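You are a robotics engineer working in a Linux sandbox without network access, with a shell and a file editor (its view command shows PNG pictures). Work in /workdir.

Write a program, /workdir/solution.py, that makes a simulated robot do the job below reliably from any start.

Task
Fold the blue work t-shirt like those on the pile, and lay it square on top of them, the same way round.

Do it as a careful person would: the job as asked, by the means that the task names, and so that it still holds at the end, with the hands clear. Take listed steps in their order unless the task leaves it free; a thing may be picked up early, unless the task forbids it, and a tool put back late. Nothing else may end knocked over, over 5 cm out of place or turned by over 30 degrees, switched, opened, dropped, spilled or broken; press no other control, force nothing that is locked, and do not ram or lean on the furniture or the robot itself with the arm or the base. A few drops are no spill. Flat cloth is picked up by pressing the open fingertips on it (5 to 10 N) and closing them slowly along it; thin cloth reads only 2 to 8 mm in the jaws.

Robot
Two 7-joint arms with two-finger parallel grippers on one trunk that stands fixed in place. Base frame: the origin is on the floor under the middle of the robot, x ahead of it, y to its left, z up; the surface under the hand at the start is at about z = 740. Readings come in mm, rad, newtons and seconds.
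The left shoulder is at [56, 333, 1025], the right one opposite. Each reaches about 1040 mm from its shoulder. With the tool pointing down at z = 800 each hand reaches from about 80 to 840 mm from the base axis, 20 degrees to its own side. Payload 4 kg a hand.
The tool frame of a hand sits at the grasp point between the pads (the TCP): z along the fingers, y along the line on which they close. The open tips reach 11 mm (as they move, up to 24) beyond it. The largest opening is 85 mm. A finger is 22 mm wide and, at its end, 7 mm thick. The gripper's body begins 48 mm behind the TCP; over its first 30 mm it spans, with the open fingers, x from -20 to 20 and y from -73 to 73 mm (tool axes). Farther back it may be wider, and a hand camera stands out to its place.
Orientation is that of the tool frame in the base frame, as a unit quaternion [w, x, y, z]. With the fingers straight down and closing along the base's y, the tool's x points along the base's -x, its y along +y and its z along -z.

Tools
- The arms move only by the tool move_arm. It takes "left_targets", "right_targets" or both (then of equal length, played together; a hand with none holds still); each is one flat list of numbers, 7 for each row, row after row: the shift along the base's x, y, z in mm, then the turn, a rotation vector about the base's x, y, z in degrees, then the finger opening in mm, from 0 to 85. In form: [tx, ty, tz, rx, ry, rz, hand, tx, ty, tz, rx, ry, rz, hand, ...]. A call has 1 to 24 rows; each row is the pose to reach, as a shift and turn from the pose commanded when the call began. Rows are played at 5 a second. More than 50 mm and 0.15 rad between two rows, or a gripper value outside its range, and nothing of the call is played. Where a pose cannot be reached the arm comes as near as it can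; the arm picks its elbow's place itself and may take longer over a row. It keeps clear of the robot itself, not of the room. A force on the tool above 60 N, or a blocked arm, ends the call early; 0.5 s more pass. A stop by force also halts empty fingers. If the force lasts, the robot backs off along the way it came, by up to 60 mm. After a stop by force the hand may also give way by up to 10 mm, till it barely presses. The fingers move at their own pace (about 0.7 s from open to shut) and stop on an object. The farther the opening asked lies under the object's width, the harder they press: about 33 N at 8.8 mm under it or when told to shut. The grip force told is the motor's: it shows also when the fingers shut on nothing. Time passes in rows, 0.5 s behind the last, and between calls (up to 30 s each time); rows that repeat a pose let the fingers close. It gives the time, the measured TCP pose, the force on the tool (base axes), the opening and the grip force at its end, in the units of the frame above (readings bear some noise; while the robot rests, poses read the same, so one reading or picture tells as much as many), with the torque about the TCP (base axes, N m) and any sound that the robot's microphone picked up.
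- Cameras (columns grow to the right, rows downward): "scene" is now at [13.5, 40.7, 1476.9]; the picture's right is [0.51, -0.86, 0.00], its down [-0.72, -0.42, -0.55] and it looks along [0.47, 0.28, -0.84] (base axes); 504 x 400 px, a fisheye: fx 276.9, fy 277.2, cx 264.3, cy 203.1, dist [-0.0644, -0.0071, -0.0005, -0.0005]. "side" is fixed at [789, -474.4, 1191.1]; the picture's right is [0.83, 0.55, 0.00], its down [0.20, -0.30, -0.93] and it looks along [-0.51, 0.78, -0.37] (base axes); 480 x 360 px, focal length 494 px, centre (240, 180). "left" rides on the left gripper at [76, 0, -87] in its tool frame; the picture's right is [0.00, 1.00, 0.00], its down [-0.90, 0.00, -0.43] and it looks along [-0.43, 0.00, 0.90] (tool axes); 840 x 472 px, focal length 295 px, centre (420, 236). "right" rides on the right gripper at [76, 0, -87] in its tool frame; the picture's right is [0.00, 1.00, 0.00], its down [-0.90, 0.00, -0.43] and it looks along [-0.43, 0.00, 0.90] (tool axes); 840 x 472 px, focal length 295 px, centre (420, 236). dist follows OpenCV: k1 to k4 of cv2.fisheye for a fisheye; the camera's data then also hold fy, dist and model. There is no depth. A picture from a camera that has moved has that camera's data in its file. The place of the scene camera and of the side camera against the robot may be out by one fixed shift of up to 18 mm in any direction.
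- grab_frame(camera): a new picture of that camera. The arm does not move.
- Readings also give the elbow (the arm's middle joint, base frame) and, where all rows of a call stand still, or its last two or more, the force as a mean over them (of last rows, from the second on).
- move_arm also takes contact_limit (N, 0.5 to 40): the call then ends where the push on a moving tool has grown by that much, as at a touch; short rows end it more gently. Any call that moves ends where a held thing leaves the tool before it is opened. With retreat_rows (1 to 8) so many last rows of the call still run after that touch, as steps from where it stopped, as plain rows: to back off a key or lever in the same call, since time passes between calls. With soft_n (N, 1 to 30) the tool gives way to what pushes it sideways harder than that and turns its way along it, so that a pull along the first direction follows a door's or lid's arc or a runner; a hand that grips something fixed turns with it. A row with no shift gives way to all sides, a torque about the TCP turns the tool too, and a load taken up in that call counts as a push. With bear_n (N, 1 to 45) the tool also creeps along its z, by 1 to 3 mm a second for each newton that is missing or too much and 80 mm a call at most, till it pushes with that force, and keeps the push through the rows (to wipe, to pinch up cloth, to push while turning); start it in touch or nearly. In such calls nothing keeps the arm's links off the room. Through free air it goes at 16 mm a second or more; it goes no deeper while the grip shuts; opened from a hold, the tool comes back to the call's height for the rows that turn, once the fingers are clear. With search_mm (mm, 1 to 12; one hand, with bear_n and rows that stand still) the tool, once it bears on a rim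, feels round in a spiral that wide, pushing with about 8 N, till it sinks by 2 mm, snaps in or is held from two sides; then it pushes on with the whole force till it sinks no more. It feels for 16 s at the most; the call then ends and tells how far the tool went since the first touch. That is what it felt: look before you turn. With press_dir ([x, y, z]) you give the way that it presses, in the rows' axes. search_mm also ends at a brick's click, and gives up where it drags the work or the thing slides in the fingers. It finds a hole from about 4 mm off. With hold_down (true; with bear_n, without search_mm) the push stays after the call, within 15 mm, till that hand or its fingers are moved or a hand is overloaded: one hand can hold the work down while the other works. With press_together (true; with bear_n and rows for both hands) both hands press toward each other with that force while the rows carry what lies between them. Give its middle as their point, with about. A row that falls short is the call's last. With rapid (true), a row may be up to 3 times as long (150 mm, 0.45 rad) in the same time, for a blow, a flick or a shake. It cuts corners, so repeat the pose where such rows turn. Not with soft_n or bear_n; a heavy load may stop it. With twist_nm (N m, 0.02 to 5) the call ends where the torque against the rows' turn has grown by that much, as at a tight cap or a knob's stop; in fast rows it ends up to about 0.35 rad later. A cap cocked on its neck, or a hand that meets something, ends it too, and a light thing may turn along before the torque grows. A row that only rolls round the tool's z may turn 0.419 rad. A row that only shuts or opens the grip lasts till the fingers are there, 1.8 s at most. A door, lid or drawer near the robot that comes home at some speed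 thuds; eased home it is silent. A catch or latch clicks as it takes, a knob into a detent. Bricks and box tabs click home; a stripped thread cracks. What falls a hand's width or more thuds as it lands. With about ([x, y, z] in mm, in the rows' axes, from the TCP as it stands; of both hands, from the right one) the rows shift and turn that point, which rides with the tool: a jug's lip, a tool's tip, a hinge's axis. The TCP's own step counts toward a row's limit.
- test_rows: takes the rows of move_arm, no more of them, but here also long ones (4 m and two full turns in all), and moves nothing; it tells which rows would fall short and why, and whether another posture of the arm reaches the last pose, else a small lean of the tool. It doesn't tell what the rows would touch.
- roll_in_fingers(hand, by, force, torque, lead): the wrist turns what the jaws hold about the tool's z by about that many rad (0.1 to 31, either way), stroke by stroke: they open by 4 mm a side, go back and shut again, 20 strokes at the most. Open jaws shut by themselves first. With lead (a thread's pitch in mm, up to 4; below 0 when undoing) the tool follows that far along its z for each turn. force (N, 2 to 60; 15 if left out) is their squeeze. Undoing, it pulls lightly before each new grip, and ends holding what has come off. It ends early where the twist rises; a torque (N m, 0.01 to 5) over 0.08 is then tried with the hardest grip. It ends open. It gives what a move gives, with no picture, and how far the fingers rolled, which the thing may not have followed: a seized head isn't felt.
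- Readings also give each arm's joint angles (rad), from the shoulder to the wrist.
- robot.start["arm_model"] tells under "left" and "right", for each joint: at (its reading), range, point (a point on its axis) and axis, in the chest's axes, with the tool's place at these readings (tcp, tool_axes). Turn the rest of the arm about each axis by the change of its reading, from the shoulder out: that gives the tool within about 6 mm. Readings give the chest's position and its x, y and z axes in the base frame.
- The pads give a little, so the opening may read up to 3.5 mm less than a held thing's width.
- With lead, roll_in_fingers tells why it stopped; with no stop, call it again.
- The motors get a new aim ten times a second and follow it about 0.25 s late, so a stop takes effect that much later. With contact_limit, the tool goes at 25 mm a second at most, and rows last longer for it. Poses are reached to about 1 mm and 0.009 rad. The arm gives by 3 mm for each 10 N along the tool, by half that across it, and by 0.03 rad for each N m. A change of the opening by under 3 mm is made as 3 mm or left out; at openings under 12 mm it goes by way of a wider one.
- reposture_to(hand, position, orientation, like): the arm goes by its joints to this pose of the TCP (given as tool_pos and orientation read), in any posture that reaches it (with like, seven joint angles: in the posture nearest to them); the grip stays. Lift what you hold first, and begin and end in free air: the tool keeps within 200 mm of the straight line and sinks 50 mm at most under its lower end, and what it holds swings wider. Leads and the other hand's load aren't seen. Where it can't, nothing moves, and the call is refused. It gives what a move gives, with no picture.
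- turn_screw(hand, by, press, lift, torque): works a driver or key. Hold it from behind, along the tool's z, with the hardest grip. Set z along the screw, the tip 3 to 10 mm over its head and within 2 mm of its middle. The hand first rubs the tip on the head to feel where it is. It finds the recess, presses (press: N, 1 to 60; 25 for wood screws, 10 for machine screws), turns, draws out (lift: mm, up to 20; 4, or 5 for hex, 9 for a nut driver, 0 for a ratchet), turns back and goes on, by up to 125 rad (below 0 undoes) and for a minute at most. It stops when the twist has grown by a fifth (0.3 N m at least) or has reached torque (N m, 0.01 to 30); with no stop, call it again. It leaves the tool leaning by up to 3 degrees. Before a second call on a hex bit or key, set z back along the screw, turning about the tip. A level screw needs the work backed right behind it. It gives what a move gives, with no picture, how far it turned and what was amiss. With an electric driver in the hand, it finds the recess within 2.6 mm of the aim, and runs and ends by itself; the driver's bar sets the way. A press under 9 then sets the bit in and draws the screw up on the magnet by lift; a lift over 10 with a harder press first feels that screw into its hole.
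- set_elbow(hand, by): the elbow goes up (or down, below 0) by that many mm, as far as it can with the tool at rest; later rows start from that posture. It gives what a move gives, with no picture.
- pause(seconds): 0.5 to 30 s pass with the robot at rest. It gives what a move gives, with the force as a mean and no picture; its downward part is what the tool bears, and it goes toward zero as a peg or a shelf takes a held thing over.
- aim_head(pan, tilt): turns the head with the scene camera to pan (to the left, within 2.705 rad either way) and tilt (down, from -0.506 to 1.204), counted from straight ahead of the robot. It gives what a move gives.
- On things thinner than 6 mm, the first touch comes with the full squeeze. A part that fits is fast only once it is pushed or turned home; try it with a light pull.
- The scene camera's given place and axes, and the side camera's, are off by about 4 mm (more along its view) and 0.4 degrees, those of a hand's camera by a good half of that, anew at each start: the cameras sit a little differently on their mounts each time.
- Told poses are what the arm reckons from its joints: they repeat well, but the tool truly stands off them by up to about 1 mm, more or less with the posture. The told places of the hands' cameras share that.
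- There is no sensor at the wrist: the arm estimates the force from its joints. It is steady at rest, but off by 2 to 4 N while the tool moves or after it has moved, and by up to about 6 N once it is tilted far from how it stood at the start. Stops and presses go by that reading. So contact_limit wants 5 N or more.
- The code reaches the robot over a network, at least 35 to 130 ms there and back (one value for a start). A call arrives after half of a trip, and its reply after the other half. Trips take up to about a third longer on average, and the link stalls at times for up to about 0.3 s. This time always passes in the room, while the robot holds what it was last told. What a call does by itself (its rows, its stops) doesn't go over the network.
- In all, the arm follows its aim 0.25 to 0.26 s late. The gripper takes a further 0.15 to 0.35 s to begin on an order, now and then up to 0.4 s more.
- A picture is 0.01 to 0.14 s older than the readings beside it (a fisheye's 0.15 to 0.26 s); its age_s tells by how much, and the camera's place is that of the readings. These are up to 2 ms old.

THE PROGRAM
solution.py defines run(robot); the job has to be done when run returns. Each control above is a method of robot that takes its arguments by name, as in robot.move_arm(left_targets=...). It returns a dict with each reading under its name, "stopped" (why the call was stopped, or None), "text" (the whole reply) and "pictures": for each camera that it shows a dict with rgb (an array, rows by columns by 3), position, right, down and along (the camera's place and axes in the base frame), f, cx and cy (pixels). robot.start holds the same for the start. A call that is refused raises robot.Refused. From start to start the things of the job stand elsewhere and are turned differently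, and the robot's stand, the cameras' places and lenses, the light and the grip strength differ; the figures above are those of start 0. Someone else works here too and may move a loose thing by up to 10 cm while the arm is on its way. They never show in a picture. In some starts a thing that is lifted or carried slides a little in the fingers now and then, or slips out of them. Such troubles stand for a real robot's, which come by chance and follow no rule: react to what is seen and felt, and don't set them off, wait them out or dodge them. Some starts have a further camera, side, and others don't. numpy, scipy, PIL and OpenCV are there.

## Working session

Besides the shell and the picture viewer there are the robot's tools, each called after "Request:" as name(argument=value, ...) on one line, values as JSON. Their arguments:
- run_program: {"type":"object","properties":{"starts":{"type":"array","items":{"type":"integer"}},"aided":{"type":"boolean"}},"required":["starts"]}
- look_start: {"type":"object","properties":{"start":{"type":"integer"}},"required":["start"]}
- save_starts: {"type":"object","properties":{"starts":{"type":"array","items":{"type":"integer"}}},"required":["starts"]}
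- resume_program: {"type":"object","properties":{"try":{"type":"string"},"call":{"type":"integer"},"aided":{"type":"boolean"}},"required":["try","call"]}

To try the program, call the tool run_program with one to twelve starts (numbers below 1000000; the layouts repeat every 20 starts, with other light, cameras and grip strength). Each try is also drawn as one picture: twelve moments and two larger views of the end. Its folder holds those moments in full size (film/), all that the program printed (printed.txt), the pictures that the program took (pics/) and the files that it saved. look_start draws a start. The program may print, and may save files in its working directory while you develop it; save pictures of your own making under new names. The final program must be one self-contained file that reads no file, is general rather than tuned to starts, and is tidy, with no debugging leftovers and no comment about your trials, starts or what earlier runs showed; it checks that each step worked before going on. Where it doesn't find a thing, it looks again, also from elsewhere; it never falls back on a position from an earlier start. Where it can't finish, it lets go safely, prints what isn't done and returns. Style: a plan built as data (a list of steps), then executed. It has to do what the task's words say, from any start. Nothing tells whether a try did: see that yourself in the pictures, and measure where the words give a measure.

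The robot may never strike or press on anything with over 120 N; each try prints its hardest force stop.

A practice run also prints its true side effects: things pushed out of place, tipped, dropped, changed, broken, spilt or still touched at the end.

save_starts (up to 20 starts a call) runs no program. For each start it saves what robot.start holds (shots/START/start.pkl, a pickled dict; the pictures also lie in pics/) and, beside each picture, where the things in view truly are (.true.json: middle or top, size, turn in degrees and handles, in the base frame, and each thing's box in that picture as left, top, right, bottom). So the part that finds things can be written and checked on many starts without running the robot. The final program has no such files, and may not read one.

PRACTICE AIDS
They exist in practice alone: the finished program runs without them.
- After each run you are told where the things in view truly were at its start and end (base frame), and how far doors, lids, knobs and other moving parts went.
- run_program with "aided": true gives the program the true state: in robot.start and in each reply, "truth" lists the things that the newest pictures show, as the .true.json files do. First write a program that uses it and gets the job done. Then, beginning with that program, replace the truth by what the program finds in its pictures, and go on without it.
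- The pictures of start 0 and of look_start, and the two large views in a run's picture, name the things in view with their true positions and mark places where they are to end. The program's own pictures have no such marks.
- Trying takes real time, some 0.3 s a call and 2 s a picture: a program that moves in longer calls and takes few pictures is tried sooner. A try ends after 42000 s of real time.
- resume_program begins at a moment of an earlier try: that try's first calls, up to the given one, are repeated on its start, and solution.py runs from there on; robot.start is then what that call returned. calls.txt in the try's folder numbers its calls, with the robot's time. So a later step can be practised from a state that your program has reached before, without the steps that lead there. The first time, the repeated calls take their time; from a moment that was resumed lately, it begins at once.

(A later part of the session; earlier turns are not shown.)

```bash
cd /workdir; cat src/c_steps.py
```

```text
# ------------------------------------------------------------------ handwork

Grip = namedtuple("Grip", "place yaw tilt", defaults=(0.0,))


class Job:
    """What is known of the table, and the moves that the steps are made of."""

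    def __init__(self, robot):
        self.arms = Arms(robot)
        self.table = NOMINAL_TABLE
        self.open_x = 500.0         # hands move sideways only nearer than this
        self.near = self.far = self.left = self.right = self.middle = self.room = None
        self.pile = self.pile_top = self.pile_outline = self.stack = None
        self.pile_heading = 0.0     # as it was found
        self.pushed = 0.0           # how far the pile has been pushed to its left
        self.view = self.shirt = None
        self.heading = 0.0          # from the shirt's hem or fold toward its collar
        self.faults = []

    def way_out(self, hand):
        x, y, z = self.arms.tip(hand)
        ways = [Way(np.array([x, y, max(z, self.table + 120)]))]
        return ways + [Way(np.array([self.open_x, y, max(z, self.table + 220)]))] * int(x > self.open_x)

    def way_in(self, hand, place, yaw, opening):
        ways = self.way_out(hand)
        if np.linalg.norm(self.arms.tip(hand)[:2] - place) < 200:
            ways = ways[:1]
        elif place[0] > self.open_x:
            ways.append(Way(np.array([self.open_x, place[1], self.table + 220]), yaw, opening))
        return ways + [Way(lifted(place, self.table + 120), yaw, opening)]

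    def take_pictures(self, y):
        """Two pictures from high over the table, of its near and of its far half."""
        arms, ends = self.arms, {"left": parked("left"), "right": looking(y, 6)}
        arms.move({hand: self.way_out(hand) + [end] for hand, end in ends.items()})
        for hand, end in ends.items():
            if arms.is_wound_up(hand):
                arms.unwind(hand, end)
        near_half = arms.picture("right")
        arms.move({"right": looking(y, 28)})
        return [near_half, arms.picture("right")]

    def see_shirt(self):
        frame, length, width = self.pile
        corners = frame.at(np.array([-1, -1, 1, 1]) * (length / 2 + 12) + 6, np.array([-1, 1, 1, -1]) * (width / 2 + 10))
        for y in self.middle + self.pushed / 2 + np.array([-60, -260, 140]):
            view = TopView(self.take_pictures(y), self.table + 5)
            pile = view.hidden_by(corners, self.pile_top)
            cloth = view.cloth & ~pile
            slivers = grown(pile, 12) & ~ndimage.binary_opening(cloth, iterations=4)
            found = blobs(cloth & ~slivers, 15000)
            if found:
                self.view, self.shirt = view, Shape(found[0])
                return self.shirt
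        raise Trouble("the shirt is not to be seen")

    def see_pile(self, frame, top):
        """The outline of the pile around a rough frame."""
        for y in frame.origin[1] + np.array([0, 80]):
            pictures = self.take_pictures(y)
            view = TopView(pictures, top - 10)
            cloth = view.cloth & TopView(pictures, self.table + 8).cloth        # leaves out a flank seen aslant
            for mask in blobs(cloth & ~grown(self.shirt.mask, 10) if self.shirt else cloth, 50000):
                outline = Shape(mask)
                box = outline.box(frame)
                if 300 < box.length < 460 and 220 < box.width < 360:
                    self.view, self.pile_outline = view, outline
                    _, aside, above = view.eyes[0] - lifted(box.frame.origin, top)      # from aside it looks wider
                    return box._replace(width=box.width - abs(aside) / above * (top - self.table))
        raise Trouble("the pile's outline is not to be seen")

    def is_unmoved(self, hand, place):
        """Whether the hand's camera sees the cloth around a place as it was at the last look."""
        before, now = self.view.cloth, TopView([self.arms.picture(hand)], self.view.level)
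        around = (np.linalg.norm(GRID - place, axis=-1) < 55) & now.seen & ~(grown(before, 14) & grown(~before, 14))
        return (before != now.cloth)[around].sum() <= 0.3 * around.sum()

    def has_room(self, hand, place):
        """Whether a hand that reaches for a place on the table keeps clear of the tall things at the back."""
        tip = lifted(place, self.table)
        body = tip - natural_pose(hand, tip, 0).apply([[0, 0, 0], [0, 0, 100], [0, 0, 200]])
        return np.all((self.room[cell_of(body)] > 50) | (body[:, 0] < self.open_x))

    def set_down(self, grips, opening, freedom=45, thickness=0.0, force=7, again=False):
        """Brings the open fingertips down on places and presses them on; again is for hands that are there already."""
        arms, ends = self.arms, {}
        for hand, grip in sorted(grips.items(), key=lambda item: distance(item[0], item[1].place)):
            tip = lifted(grip.place, self.table + thickness + 7 - shortening(opening))
            beside = [arms.at[other] for other in arms.holding] + list(ends.values())
            pose, yaw = (level_pose(hand, tip, grip.yaw, freedom, grip.tilt, beside=beside) if freedom
                         else (natural_pose(hand, tip, grip.yaw), grip.yaw))
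            ends[hand] = Way(tip + [0, 0, sag(pose, opening)], yaw, opening, pose)
        if again:
            arms.move({hand: arms.shifted(hand, [0, 0, 50]) for hand in grips})
        else:
            arms.move({hand: self.way_in(hand, end.tip[:2], end.yaw, opening) for hand, end in ends.items()})
            if not all(self.is_unmoved(hand, grip.place) for hand, grip in grips.items()):
                raise Trouble("the shirt has been moved")
        arms.move({hand: [end._replace(tip=end.tip + [0, 0, 25]), end] for hand, end in ends.items()})
        arms.press(grips, force)

    def feel_height(self, place, about):
        arms = self.arms
        arms.move({"right": self.way_in("right", place, 0, 36) + [Way(lifted(place, about + 22))]})
        if not arms.touch_down("right", self.table - 30):
            raise Trouble("the hand found nothing under it")
        arms.press(["right"], 5)
        return arms.tip("right")[2] - sag(arms.at["right"].pose, 36)

    def take(self, grip_for, hands, opening, least=1.2, **setting):
        """Presses the open fingertips on the cloth and closes them along it; a hand that gets too little tries wider."""
        arms = self.arms
        for misses in range(3):
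            wide = opening + 12 * misses
            self.set_down({hand: grip_for(hand, wide) for hand in hands}, wide, again=misses > 0, **setting)
            arms.shut_slowly(hands, 7)
            stuck = [hand for hand in hands if arms.squeeze(hand) < 12]
            if stuck:       # the fingers can only close up once they are off the table
                arms.move({hand: arms.shifted(hand, [0, 0, 8]) for hand in stuck}, rest=2)
            empty = [hand for hand in hands if arms.width(hand) < max(least - 0.4 * misses, 1.2)]
            arms.holding |= set(hands) - set(empty)
            if not empty:
                return
            arms.set_fingers(empty, opening)
            hands = empty
        raise Trouble("the cloth did not come into the fingers")

    def pinch(self, grips, opening=38, **setting):
        """Pinches the cloth up at given places, and farther inside if that fails."""
        def grip_for(hand, wide):
            place, yaw, _ = grips[hand]
            return Grip(place + 0.75 * (wide - opening) * unit(self.shirt.centre - place), yaw)
        self.take(grip_for, list(grips), opening, **setting)

    def take_edges(self, spots, yaw, opening, tilt, least):
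        """Takes all layers at the edge ahead of each hand's frame, with one finger tilted down just beyond that edge."""
        def grip_for(hand, wide):
            spot = spots[hand]
            beyond = self.shirt.reach(spot.at(0, [-10, 0, 10]), spot.u).max() + 8
            if spot.u[0] < -0.5:
                beyond = min(beyond, (self.near + 6 - spot.origin[0]) / spot.u[0])
            return Grip(spot.at(beyond - wide / 2), yaw, tilt * opening / wide * np.sign(wrapped(yaw - spot.angle)))
        self.take(grip_for, HANDS, opening, least, freedom=9, thickness=3, force=8)

    def release(self, hands, opening=34, brush=(0, 0), aside=(0, 0)):
        """Opens the fingers, brushes along the cloth, rises and steps aside."""
        self.arms.set_fingers(hands, opening)
        self.arms.move({hand: [Way(self.arms.tip(hand) + lifted(shift, z)) for shift, z in
                               ((brush, 0), (brush, 85), (aside, 120))] for hand in hands})

    def hold_along(self, frame):
        """Where the hands hold along a frame's axis, and how far the left one is ahead of that."""
        left, right = (frame.local(self.arms.tip(hand))[0] for hand in HANDS)
        return (left + right) / 2, np.clip((left - right) / 2, -14, 14)

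    def carry(self, path, half, yaw=None, skew=0.0, **options):
        """Moves both hands side by side along (frame, z, slope) entries.

        With skew the left hand holds that much more cloth than the mean, and the right one that much less.
        It is made up for in the direction of the slope, which is 0 ahead and 90 upward.
        """
        def way(side, frame, z, slope=90):
            ahead, up = side * skew * toward(slope)
            return Way(lifted(frame.at(ahead, side * half), z + up), None if yaw is None else frame.angle + yaw)
        self.arms.move({hand: [way(SIDE[hand], *entry) for entry in path] for hand in HANDS}, **options)

    def fold_over(self, targets, height=20, **leaving):
        """Takes what the hands hold over in an arch to the targets, and lets go."""
        ways = {}
        for hand, target in targets.items():
            start, end = self.arms.tip(hand), lifted(target, self.table + height)
            end[2] = max(end[2], self.table + clearance(natural_pose(hand, end, self.arms.at[hand].yaw)))
            rise = np.array([0, 0, 8 + 0.38 * np.linalg.norm(end - start)])
            ways[hand] = [Way(start + share * (end - start) + up * rise)
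                          for share, up in ((0.1, 0.32), (0.5, 1), (0.88, 0.36), (1, 0))]
        self.arms.move(ways, step=32)
        self.release(targets, **leaving)

    def slide(self, grips, frames, opening, thickness=5):
        """Presses the fingertips on the cloth and slides it from the first frame through the others."""
        arms, start = self.arms, frames[0]
        self.set_down(grips, opening, freedom=0, thickness=thickness, force=6)
        frames = [one.part_way(other, share) for one, other in zip(frames, frames[1:])
                  for share in np.linspace(0, 1, 2 + int(abs(other.angle - one.angle) / 16))[1:]]
        arms.move({hand: [Way(lifted(frame.at(*start.local(grip.place)), arms.tip(hand)[2]),
                              grip.yaw + frame.angle - start.angle) for frame in frames]
                   for hand, grip in grips.items()}, step=28, bear_n=6, press_dir=DOWN)
        arms.move({hand: arms.raised(hand, 90) for hand in grips})

    def push_pile(self, shift):
        """Pushes the pile that far to its left (or right) with the sides of the open fingers."""
        arms, side = self.arms, np.sign(shift)
        box, frame = self.stack or self.pile, Frame(self.pile.frame.origin, self.pile_heading)
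        frame = frame.moved(0, frame.local(box.frame.origin)[1])

        def beside(v):
            tip = lifted(frame.at(0, v), self.table - 2)
            return Way(tip, frame.angle - 90, 85, level_pose("right", tip, frame.angle - 90, 0, pitch=-15 * side)[0])
        for gap in (25, 35, 45):
            start = -side * (box.width / 2 + gap)
            entry = beside(start)
            arms.move({"right": self.way_in("right", entry.tip[:2], entry.yaw, 85)
                       + [entry._replace(tip=lifted(entry.tip, self.pile_top + 20))]})
            arms.touch_down("right", self.table - 2)
            if arms.tip("right")[2] < self.table + 16:
                break
        else:
            raise Trouble("the fingers did not get down beside the pile")
        end = shift - side * (self.pile.width / 2 + 11)
        arms.move({"right": [beside(v) for v in np.linspace(start, end, 2 + int(abs(shift) / 55))[1:]]}, step=14)
        back = lifted(-side * 10 * frame.v, 0)
        arms.move({"right": [arms.shifted("right", back), Way(arms.tip("right") + back + [0, 0, 110])]})
        seen = self.see_pile(frame.moved(0, shift), self.pile_top)
        self.pushed += frame.local(seen.frame.origin)[1]
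        return seen

    def let_go(self):
        """Lays down what is still held, on the free table if it hangs high, and takes the hands away."""
        arms, held = self.arms, sorted(self.arms.holding)
        free = [hand for hand in HANDS if hand not in held]
        arms.holding.clear()
        with suppress(Trouble):
            if free and held:
                arms.set_fingers(free, 40)
                arms.move({hand: self.way_out(hand) + [parked(hand)] for hand in free})
            if any(arms.tip(hand)[2] > self.table + 280 for hand in held):
                y = self.middle + self.pushed / 2
                places = {hand: (self.near + 250, y + SIDE[hand] * 130 * (len(held) - 1)) for hand in held}
                arms.move({hand: Way(lifted(place, arms.tip(hand)[2])) for hand, place in places.items()})
            if held:
                arms.move({hand: arms.raised(hand, min(self.pile_top + 15 - arms.tip(hand)[2], 0)) for hand in held})
        with suppress(Trouble):
            arms.set_fingers(HANDS, 40)
            arms.move({hand: self.way_out(hand) for hand in HANDS})


# --------------------------------------------------------------------- steps

LENGTH = 678.0              # of the shirt pulled straight, from its hem to the tips of its collar
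BODY = 235.0                # from its middle line to a side seam
HANG = 630.0                # from the grips at the hem to the shoulders
LAY = 630.0                 # how far the hands come back as they lay the shirt out
DRAG = 30.0                 # how far the collar is drawn over the table, so that it lies straight
BITE = 30.0                 # what the grip at the hem and the bend of the fold take of the length
SETTLING = 14.0             # how much longer the folded shirt gets on its way to the pile
# The hands' ways as they open the heap: from the table's near edge, from its middle, and over it.
OPENING = {"left": [(100, 240, 438), (20, 298, 590), (50, 298, 515), (330, 290, 350), (390, 222, 138), (390, 222, 28)],
           "right": [(100, -180, 438), (20, -272, 550), (50, -267, 475), (335, -228, 305), (435, -238, 160), (450, -238, 80)]}
# What the laid-out shirt covers, from the middle of its collar.
OUTLINE = np.array([(u, side * v) for u, v in ((-30, 225), (-90, 270), (-220, 270), (-290, 232), (-420, 232))
                    for side in (1, -1)], float)


def survey(job):
    """Finds the pile by its print, feels the heights, and maps the free table."""
< truncated lines 260-391 >
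...out, spread, half, forward=None):
    """Folds in what stands out beyond half from a frame's axis, near a place along it. Tells whether anything did.

    Forward tells for each hand how far its piece is to go toward the collar on the way.
    """
    places = GRID[(job.shirt.depth > 22) & (job.room > 36)]
    u, v = frame.local(places).T
    grips, targets = {}, {}
    for hand, side in SIDE.items():
        too_far = np.linalg.norm(places - SHOULDER[hand][:2], axis=1) > 900
        cramped = (job.room[cell_of(places + [-10, 64 * side])] < 8) & (side > 0)       # the pile on the right is low
        best = np.argmax(side * v - (u - about) ** 2 / spread - 1000 * (too_far | cramped))
        excess = side * v[best] + 22 - half
        if excess > 20:
            grips[hand] = Grip(places[best], -20 * side)
            target = frame.at(u[best] + (forward[hand] if forward else 0), v[best] - side * max(2 * (excess - 28), excess + 15))
            targets[hand] = np.maximum(target, [NEAREST_X, -np.inf])
    if grips:
        job.pinch(grips)
        for hand, target in targets.items():
            job.fold_over({hand: target}, aside=SIDE[hand] * 150 * frame.v + np.clip(-330 - about, -80, 80) * frame.u)
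        job.see_shirt()
    return bool(grips)


def check_sides(job, first, last, excess):
    """Makes sure that the sides stand out by no more than excess between two shares of the length from the collar."""
    frame, length = job.shirt.spine()
    along = frame.at(-length * np.linspace(first, last, 30))
    if max(job.shirt.reach(along, side * frame.v).max() for side in (1, -1)) > job.pile.width / 2 + excess:
        raise Trouble("a side still stands out")


def widest(job, first, last):
    """Where the shirt is widest between two shares of its length, and how much wider than the pile it is there."""
    frame, length = job.shirt.spine()
    along = -length * np.linspace(first, last, 40)
    widths = sum(job.shirt.reach(frame.at(along), side * frame.v) for side in (1, -1))
    return along[np.argmax(widths)], widths.max() - job.pile.width


def half_width(job):
    """How far from the middle line the sides are folded; the folds spread a little as they settle."""
    return job.pile.width / 2 - 6


def fold_sleeves(job):
    """Folds in the sleeves about the line from the middle of the hem to the middle of the collar."""
    frame, _ = job.shirt.spine()
    offset = job.shirt.collar_offset(frame)
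    frame, half = frame.moved(0, offset, heading((LENGTH, offset))), half_width(job)
    fold_in(job, frame, -175, 150, half, dict.fromkeys(HANDS, 8))
    if job.shirt.across(frame, -115, 40).min() > half - 25:     # the line still runs down the middle
        fold_in(job, frame, -115, 150, half)                    # a shoulder may not have come along
    check_sides(job, 0.1, 0.3, 70)


def slide_up(job):
    """Slides the shirt away by its shoulders if its hem hangs over the table's edge."""
    for allowed in (0, 32):
        frame, _ = job.shirt.spine()
        lack = max(job.near + 24 + LENGTH - frame.origin[0], 15)
        if not hangs_over(job) or lack < allowed:
            break
        goal = frame.moved(1.16 * lack)     # the fingertips slip a little on the cloth
        hand = min(HANDS, key=lambda hand: distance(hand, goal.at(-120)))
        job.slide({hand: Grip(frame.at(-120), bearing(hand, goal.at(-120)))}, [frame, goal], 85)
        job.see_shirt()
    if hangs_over(job) and job.shirt.spine()[1] < LENGTH - 70:
        raise Trouble("the hem has not come up on the table")


def fold_lower_sides(job):
    """Folds in the sides near the hem, so that their corners come to lie on it."""
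    frame, length = job.shirt.spine()
    corners = frame.local(job.shirt.corners(frame.angle))[:, 0]
    fold_in(job, frame, 55 - length, 60, half_width(job) - 11, dict(zip(HANDS, np.clip(-length - corners, -35, 10))))
    check_sides(job, 0.85, 0.95, 50)


def draw_in_seams(job):
    """Takes the side seams, which lie on top now, farther in where the sides bulge between the sleeves and the hem."""
    (frame, length), half = job.shirt.spine(), half_width(job)
    waist = frame.moved(-0.53 * length)
    edges = job.shirt.across(waist, 0, 140)
    bulging = {hand: edge for hand, edge in zip(HANDS, edges) if edge > half + 9 and edges.sum() > job.pile.width + 4}
    for hand, edge in bulging.items():
        side, near_seam = SIDE[hand], min(2 * edge - BODY + 45, edge - 22)
        job.pinch({hand: Grip(waist.at(0, side * near_seam), -20 * side)})
        job.fold_over({hand: waist.at(0, side * (near_seam - 2 * (edge - half) - 10))}, aside=side * 180 * waist.v)
    if bulging:
        job.see_shirt()


def tuck_in(job):
    """Takes in what is still too wide, and lays the loose ends that jut out at the sides inside."""
    for _ in range(2):
        about, excess = widest(job, 0.08, 0.95)
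        if excess < 30 or not fold_in(job, job.shirt.spine()[0], about, 300, half_width(job)):
            break
    for hand, side in list(SIDE.items()) * 3:
        frame, length = job.shirt.spine()
        tip, jut = job.shirt.loose_end(frame, side, 30 - length, -50)
        place = tip.at(0, -side * max(jut - 12, 6))
        if jut > 12 and job.has_room(hand, place):
            is_sleeve = -320 < frame.local(place)[0] < -110     # it has to go over its seam, or it falls back
            job.pinch({hand: Grip(place, -90 * side)})
            job.fold_over({hand: tip.at(0, -side * (2 * jut + (100 if is_sleeve else 32)))})
            job.see_shirt()
    if widest(job, 0.08, 0.95)[1] > 60:
        raise Trouble("a side still stands out")


def fold_in_half(job):
    """Draws the hem taut toward the robot and folds it up below the collar."""
    frame, length = job.shirt.spine()
    if length > job.pile.length + 60:
        sides = {u: job.shirt.across(frame, u, 40) for u in (-100, 50 - length)}
        chest, hem = (frame.at(u, (left - right) / 2) for u, (left, right) in sides.items())
        frame, half = Frame(chest, heading(chest - hem)).moved(100), max(sides[50 - length].mean() - 24, 85)
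        job.heading = frame.angle
        job.arms.straighten("right")
        job.take_edges({hand: frame.moved(80 - length, side * half, turn=180) for hand, side in SIDE.items()},
                       frame.angle - 90, 58, tilt=5, least=2.9)
        held, skew = job.hold_along(frame)
        travel = hem_travel(job) - 1.5 * max(held + length - 20, 0)     # less for a hem that is held farther in
        nearest = (NEAREST_X - frame.at([skew, -skew], [half, -half])[:, 0].min()) / frame.u[0]
        farthest = next(u for u in np.arange(0, -500, -5.0) if distance("left", frame.at(u, half)) < 1005)
        taut = max(min(held - 100, farthest - travel), nearest)
        job.carry([(frame.moved(taut), job.table + 14, 0)], half, skew=skew, step=28)
        slack = max(np.clip(LENGTH - 20 - length, 0, 35) - (held - taut), 0)
        end = min(taut + travel - slack, farthest)
        job.fold_over({hand: frame.at(end - side * skew, side * half) for hand, side in SIDE.items()}, height=30,
                      brush=22 * frame.u, aside=22 * frame.u)
        job.see_shirt()
    if abs(pack(job).length - job.pile.length) > 60:
        raise Trouble("the folded shirt has not the length of those on the pile")


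def pack(job):
    return job.shirt.box(Frame(job.shirt.centre, job.heading))


def shorten(job):
    """Takes the hem farther toward the collar if the folded shirt has come out too long."""
    frame, length, width = pack(job)
    excess = length + SETTLING - job.pile.length
    if excess > 18:
        hem, half = frame.moved(LENGTH - 1.5 * length), max(width / 2 - 42, 85)
        job.pinch({hand: Grip(hem.at(-45, side * half), frame.angle) for hand, side in SIDE.items()}, thickness=12)
        job.fold_over({hand: hem.at(2 * excess - 45, side * half) for hand, side in SIDE.items()}, height=30,
                      brush=15 * frame.u, aside=15 * frame.u)
        job.see_shirt()
    if abs(pack(job).length - job.pile.length) > 45:
        raise Trouble("the folded shirt has not the length of those on the pile")


def pile_shift(job, reach=1005):
    """How far the pile has to come to the left for both hands to reach over its far end."""
    frame, length, _ = job.pile
    return next(shift for shift in np.arange(0, 700, 10.0)
                if distance("left", frame.at(length / 2 + 25, shift + 105)) < reach)


def turn_round(job):
    """Turns the folded shirt on the table, a quarter at a time, till its collar lies toward the robot."""
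    last_y = min(job.right + max(255, pile_shift(job) + 215), job.left - 165)
    y = min(last_y, job.left - 255)
    quarters = [([Frame((job.near + 250, y), -90)], (-115, 90), (80, -84)),
                ([Frame((job.near + 185, at), -180) for at in sorted({y, last_y})], (-115, -90), (80, 84))]
    for goals, left, right in quarters:
        if job.heading > goals[0].angle + 20:
            frame = pack(job).frame
            job.slide({"left": Grip(frame.at(*left), 45), "right": Grip(frame.at(*right), 45)}, [frame] + goals, 40)
            job.heading = goals[0].angle
            job.see_shirt()
            if np.abs(np.subtract(pack(job)[1:], job.pile[1:])).max() > 60:
                raise Trouble("the shirt has not turned as it should")


def bring_pile_near(job):
    """Looks at the pile again, and pushes it toward the shirt if the left hand cannot reach over it."""
    job.pile = job.see_pile(job.pile.frame, job.pile_top)
    gap = job.pile.frame.local(job.shirt.points)[:, 1].min() - job.pile.width / 2
    shift = min(pile_shift(job), gap - 35)
    if shift > 0:
        job.pile = job.push_pile(shift + 10)
        job.see_shirt()
    if pile_shift(job, 1060) > 0:
        raise Trouble("the pile is out of reach")


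def lay_on_pile(job):
    """Lifts the folded shirt by its fold and lays it on the pile, collar first and face up."""
    arms, (frame, length, width) = job.arms, pack(job)
    fold, half = frame.moved(-length / 2, turn=180), min(width / 2 - 35, 100)
    with suppress(Trouble):     # leaves room for the left arm to reach across
        arms.unwind("right", arms.at["right"], RIGHT_ELBOW_OUT)
    job.take_edges({hand: fold.moved(-80, side * half) for hand, side in SIDE.items()}, fold.angle - 90, 52, tilt=11, least=5)
    held, skew = job.hold_along(fold)
    start, hang = fold.moved(held), np.clip(length, job.pile.length - 20, job.pile.length + 30) - 14
    end = job.pile.frame.moved(0, turn=-1.5).moved(10 - hang / 2)
    over, top = end.moved(hang + 15), job.pile_top
    job.carry([(start.moved(-10), job.table + 90, 20), (start.moved(-60), job.table + 260, 60),
               (start.moved(-60), top + hang + 34), (over.moved(-10), top + hang + 34), (over, top + hang + 24)],
              half + 2, -90, skew, step=40, rest=3)
    job.carry([(over.moved(-3), top + hang), (end.moved(60), top + 72, 150), (end, top + 15, 180)],
              half + 2, -90, skew, step=35)
    job.release(HANDS, 40)
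    job.shirt, job.pile_top = None, top + 20


def collar_on_pile(job):
    """How far to the left of the pile's middle line the collar lies, going by the print under it."""
    prints = blobs(grown(job.view.logo & (job.pile_outline.depth > 10), 10), 4000)
    if not prints:
        raise Trouble("the shirt's print does not show on top")
    u, v = job.pile.frame.local(GRID[job.view.logo & prints[0]]).T
    return (v.min() + v.max()) / 2 - 7 - 130 * np.polyfit(v, u, 1)[0]


def centre_collar(job):
    """Slides the collar toward the middle of the pile if the upper half of the shirt has come down askew."""
    frame, length, _ = job.pile
    fold = frame.moved(-length / 2)
    job.stack = job.see_pile(frame, job.pile_top)
    for _ in range(2):
        offset = collar_on_pile(job)
        if abs(offset) < 22:
            return
        askew = fold.moved(0, turn=heading((length - 20, offset)))
        job.slide({"right": Grip(askew.at(length / 2 + 100), askew.angle)}, [askew, fold], 85,
                  thickness=job.pile_top - job.table - 14)
        job.stack = job.see_pile(frame, job.pile_top)


def check_pile(job):
    """Makes sure that the shirt lies face up on the pile, with its edges on the pile's."""
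    frame, length, width = job.pile
    points = frame.local(job.pile_outline.points)
    off = np.abs(np.abs([points.min(axis=0), points.max(axis=0)]) - [length / 2, width / 2]).max()
    if off > 25:
        job.faults.append("an edge of the shirt lies %.0f mm off the pile's" % off)
    jut = max(job.pile_outline.loose_end(frame, side, 20 - length / 2, length / 2 - 40, longest=180)[1] for side in (1, -1))
    if jut > 15:
        job.faults.append("a part of the shirt sticks out by %.0f mm" % jut)
    if abs(collar_on_pile(job)) > 25:
        job.faults.append("the collar does not lie in the middle")


def put_pile_back(job):
    for _ in range(3):
        if abs(job.pushed) < 25:
            return
        job.stack = job.push_pile(8 * np.sign(job.pushed) - job.pushed)
    raise Trouble("the pile does not go back to its place")


PLAN = [
    ("find the pile, the shirt and the free table", survey),
    ("open the shirt by its sleeves", open_by_sleeves),
    ("lay it out face down", lay_face_down),
    ("fold in the sleeves", fold_sleeves),
    ("bring the hem on to the table", slide_up),
    ("fold in the lower sides", fold_lower_sides),
    ("draw the side seams straight", draw_in_seams),
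    ("tuck in what sticks out", tuck_in),
    ("fold it in half", fold_in_half),
    ("bring it to length", shorten),
    ("turn it round on the table", turn_round),
    ("bring the pile within reach", bring_pile_near),
    ("lay the shirt on the pile", lay_on_pile),
    ("bring the collar to the middle", centre_collar),
    ("check how it lies", check_pile),
    ("put the pile back in its place", put_pile_back),
]
RETRIES, MOST_SETBACKS = 2, 5


def attempt(job, step, look_first):
    try:
        if look_first:
            job.see_shirt()
        step(job)
    except (ValueError, IndexError, StopIteration) as error:
        raise Trouble("what is seen cannot be measured (%r)" % error) from error


def run(robot):
    job, setbacks, index, upset = Job(robot), Counter(), 0, False
    steps = [step for _, step in PLAN]
    while index < len(PLAN):
        name, step = PLAN[index]
        print("step:", name)
        try:
            attempt(job, step, look_first=upset and 0 < index <= steps.index(lay_on_pile))
            index, upset = index + 1, False
        except Trouble as trouble:
            print("trouble:", trouble)
            setbacks[name] += 1
            job.let_go()
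            if isinstance(trouble, Knock) or setbacks[name] > RETRIES or sum(setbacks.values()) > MOST_SETBACKS:
                break
            index, upset = steps.index(trouble.back_to or step), True
    left_over = job.faults + [name for name, _ in PLAN[index:]]
    print("not done: " + "; ".join(left_over) if left_over else "done")
```

```bash
cd /workdir; tail -75 runs/058_start295/calls.txt | cut -c1-330; grep -n "def touch_down" -A22 src/a_base.py
```

```text
162 356.5 s move_arm
163 357.9 s move_arm
164 360.4 s move_arm
165 365.8 s move_arm
166 367.2 s move_arm
167 367.3 s grab_frame
168 368.6 s move_arm
169 368.6 s grab_frame
170 374.4 s move_arm
171 375.5 s move_arm
172 375.6 s grab_frame
173 375.8 s grab_frame
174 377.2 s move_arm
175 378.4 s move_arm
176 382.7 s move_arm
177 384.0 s move_arm
178 389.7 s move_arm
179 389.8 s grab_frame
180 391.0 s move_arm
181 391.0 s grab_frame
182 397.7 s move_arm
183 397.8 s grab_frame
184 397.9 s grab_frame
185 399.2 s move_arm
186 400.4 s move_arm
187 405.4 s move_arm
188 406.4 s move_arm
189 411.7 s move_arm
190 411.8 s grab_frame
191 413.0 s move_arm
192 413.0 s grab_frame
193 416.5 s move_arm
194 416.6 s grab_frame
195 418.7 s move_arm
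196 418.8 s grab_frame
197 424.1 s move_arm
198 427.6 s move_arm
199 430.0 s move_arm
200 433.1 s move_arm
201 435.1 s move_arm
202 438.8 s move_arm
203 440.9 s move_arm
204 442.8 s move_arm
205 446.8 s move_arm
206 446.9 s grab_frame
207 448.8 s move_arm
208 448.9 s grab_frame
209 452.0 s move_arm
210 452.0 s grab_frame
211 453.4 s move_arm
212 453.5 s grab_frame
213 458.2 s move_arm
214 461.6 s move_arm
215 464.0 s move_arm
216 467.5 s move_arm
217 469.5 s move_arm
218 473.1 s move_arm
219 474.5 s move_arm
220 476.0 s move_arm
221 480.2 s move_arm
222 480.2 s grab_frame
223 481.4 s move_arm
224 481.5 s grab_frame
225 484.4 s move_arm
226 484.4 s grab_frame
227 485.8 s move_arm
228 485.9 s grab_frame
229 490.6 s move_arm
230 494.1 s move_arm
231 496.1 s move_arm
232 499.6 s move_arm
233 501.6 s move_arm
234 505.3 s move_arm
235 506.7 s move_arm
236 508.6 s move_arm
305:    def touch_down(self, hand, lowest):
306-        """Lowers the hand till it touches. Tells whether it did."""
307-        return self.move({hand: self.shifted(hand, [0, 0, lowest - self.tip(hand)[2]])}, step=10, contact_limit=5)
308-
309-    def unwind(self, hand, way, posture=EASY_POSTURE):
310-        """Brings an empty hand to a waypoint by its joints, as near to a posture as it can."""
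311-        pose = natural_pose(hand, way.tip, way.yaw) if way.pose is None else way.pose
312-        x, y, z, w = pose.as_quat().tolist()
313-        self.reading = self._call("reposture_to", hand=hand, position=(way.tip - pose.apply([0, 0, TIP])).tolist(),
314-                                  orientation=[w, x, y, z], like=posture)
315-        self.at[hand] = self.at[hand]._replace(yaw=way.yaw)
316-        self._take_measured(hand)
317-
318-    def straighten(self, hand):
319-        """Takes the twist out of an arm that stands in free air, so that its elbow keeps to its own side."""
320-        with suppress(Trouble):
321-            self.unwind(hand, self.at[hand], [-SIDE[hand] * np.radians(bearing(hand, self.tip(hand)))] + EASY_POSTURE[1:])
322-
323-    def is_wound_up(self, hand):
324-        joints = self.reading[hand + "_joint angles"]
325-        return max(abs(joints[0]), abs(joints[2]), abs(joints[4])) > 2 or joints[1] < -0.6
326-
327-    def picture(self, camera):
```

View /workdir/runs/058_start295/film.png

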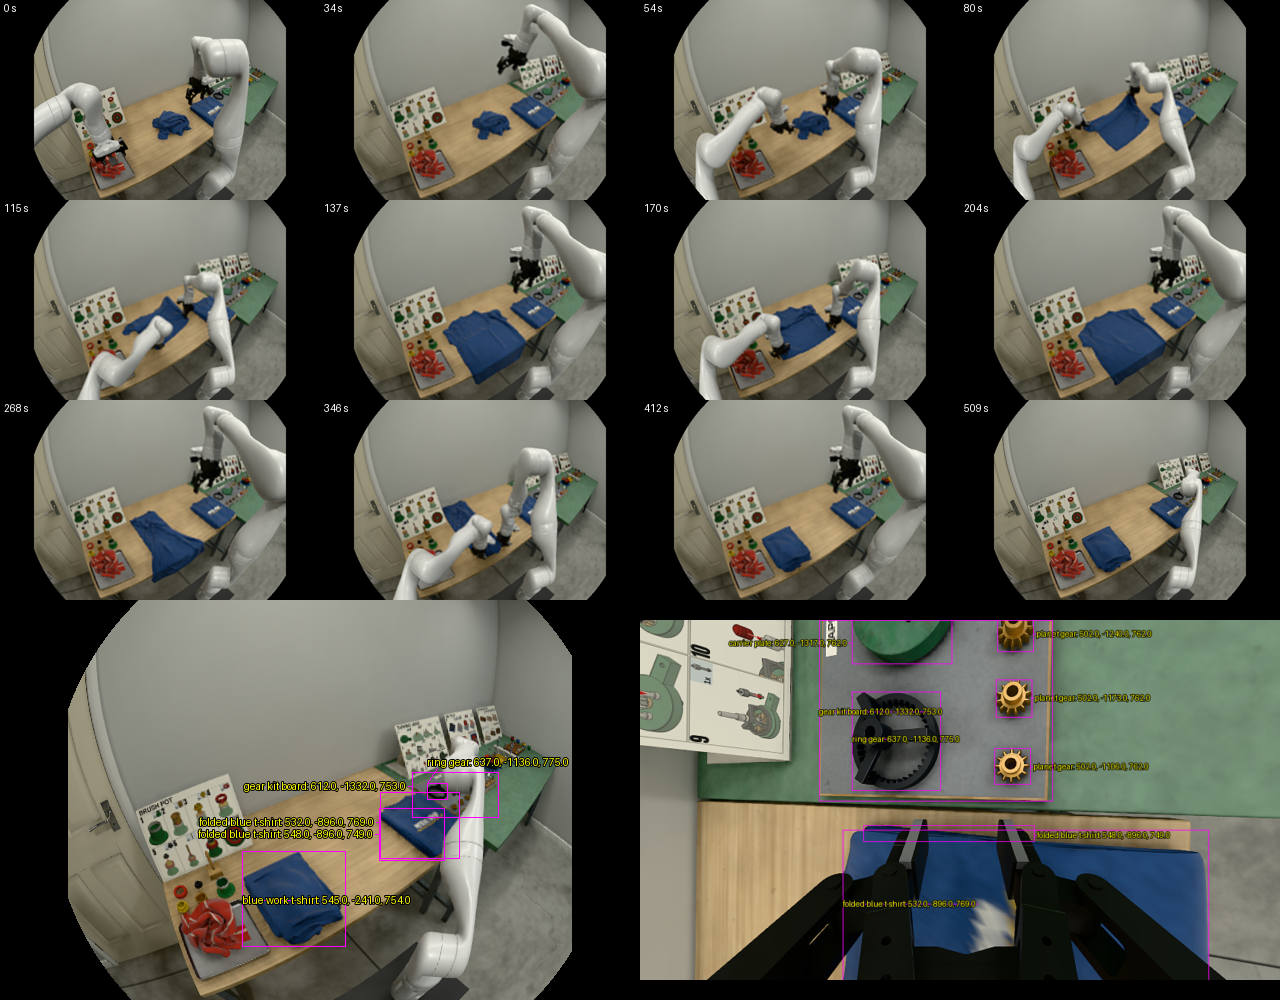

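```bash
cd /workdir; timeout 200 env C=4 W=450 python3 dev/place.py 058_276 058_296 058_294 058_285 058_283 058_291 058_299 058_286 058_293 058_292 058_289 2>&1 | tail -30; head -20 dev/place.py
```

```text
058_276 pile 364x277 +1.5 end 365x282 | beyond: far +2 near -1 left +5 right +8 | near edge r/l +6/+0 | bar [  7. -10.] -2.0 
058_296 pile 363x279 +1.9 end 370x296 | beyond: far +0 near +8 left +14 right +11 | near edge r/l +2/+12 | bar [2. 9.] +3.5 
058_294 pile 360x275 +1.5 end 367x271 | beyond: far +0 near +5 left +1 right +6 | near edge r/l +8/+5 | bar [  4. -13.] -0.7 
058_285 pile 363x276 +1.9 end 368x288 | beyond: far +2 near +4 left -2 right +18 | near edge r/l +1/-0 | bar [5. 5.] +0.5 
058_283 pile 357x273 +0.6 end 354x275 | beyond: far -4 near +0 left -0 right +8 | near edge r/l +1/-2 | bar [-0.  1.] -0.3 
058_291 pile 360x276 +1.1 end 360x297 | beyond: far +4 near -4 left +11 right +9 | near edge r/l -4/-4 | bar [ 5. 14.] +5.2 
058_299 pile 360x276 +2.5 end 372x293 | beyond: far -2 near +12 left +13 right +16 | near edge r/l +12/+6 | bar [ 318. -613.] +2.8 
058_286 pile 354x272 +3.1 end 347x269 | beyond: far -4 near -2 left -2 right +14 | near edge r/l -1/-4 | bar [ 3. -9.] -3.7 
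058_293 pile 357x273 +1.0 end 363x274 | beyond: far +10 near -4 left +1 right +6 | near edge r/l -2/-4 | bar [ 12. -14.] -5.5 
058_292 pile 359x276 +1.0 end 364x274 | beyond: far +8 near +1 left -4 right +14 | near edge r/l +1/-5 | bar [ 13. -14.] -5.1 
058_289 pile 362x276 +1.9 end 378x278 | beyond: far +2 near +12 left +5 right -3 | near edge r/l +11/+7 | bar [  6. -17.] +1.6 
# usage: place.py RUN_k ... : the shirt on the pile, against the pile as seen just before
exec(open('/workdir/dev/collar3.py').read().split("if __name__=='__main__':\n  ims")[0])
import re
ims=[];lab=[]
def pile_of(P,z,T):
    v=TopView(P,z); low=TopView(P,749).cloth
    ms=[m for m in blobs(v.cloth&low,40000) if (v.logo&m).sum()>250]
    if not ms: return v,None
    return v,Shape(ms[0])
def bar(v,s):
    r,g,b=np.moveaxis(v.rgb,-1,0); m=blobs((s.depth>15)&(v.warmth>0.12)&v.logo,100)
    if not m: return np.zeros(2),0
    p=GRID[m[0]]; return p.mean(0),-np.degrees(np.arctan(np.polyfit(p[:,1],p[:,0],1)[0]))
for a in sys.argv[1:]:
    r,k=a.split('_'); k=int(k); dx,dy=OFF[k%20]; L=looks(r,k); T=Frame((481+dx,-352+dy),1)
    n=[int(x[0]) for x in L]; lefts=[int(f.split('/')[-1][:3]) for f in glob.glob(f'/workdir/runs/{r}_start{k}/pics/*_left.json')]
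    j=next(i for i in range(len(L)) if n[i]>max(lefts))
    i=min((j-1,j-2),key=lambda i:abs(L[i][1][0]['position'][1]-L[j][1][0]['position'][1]))
    v0,s0=pile_of(L[i][1],769,T); v1,s1=pile_of(L[j][1],790,T)
    b0=s0.box(Frame(GRID[v0.logo&s0.mask].mean(0),0)); F=b0.frame; b1=s1.box(F)
```

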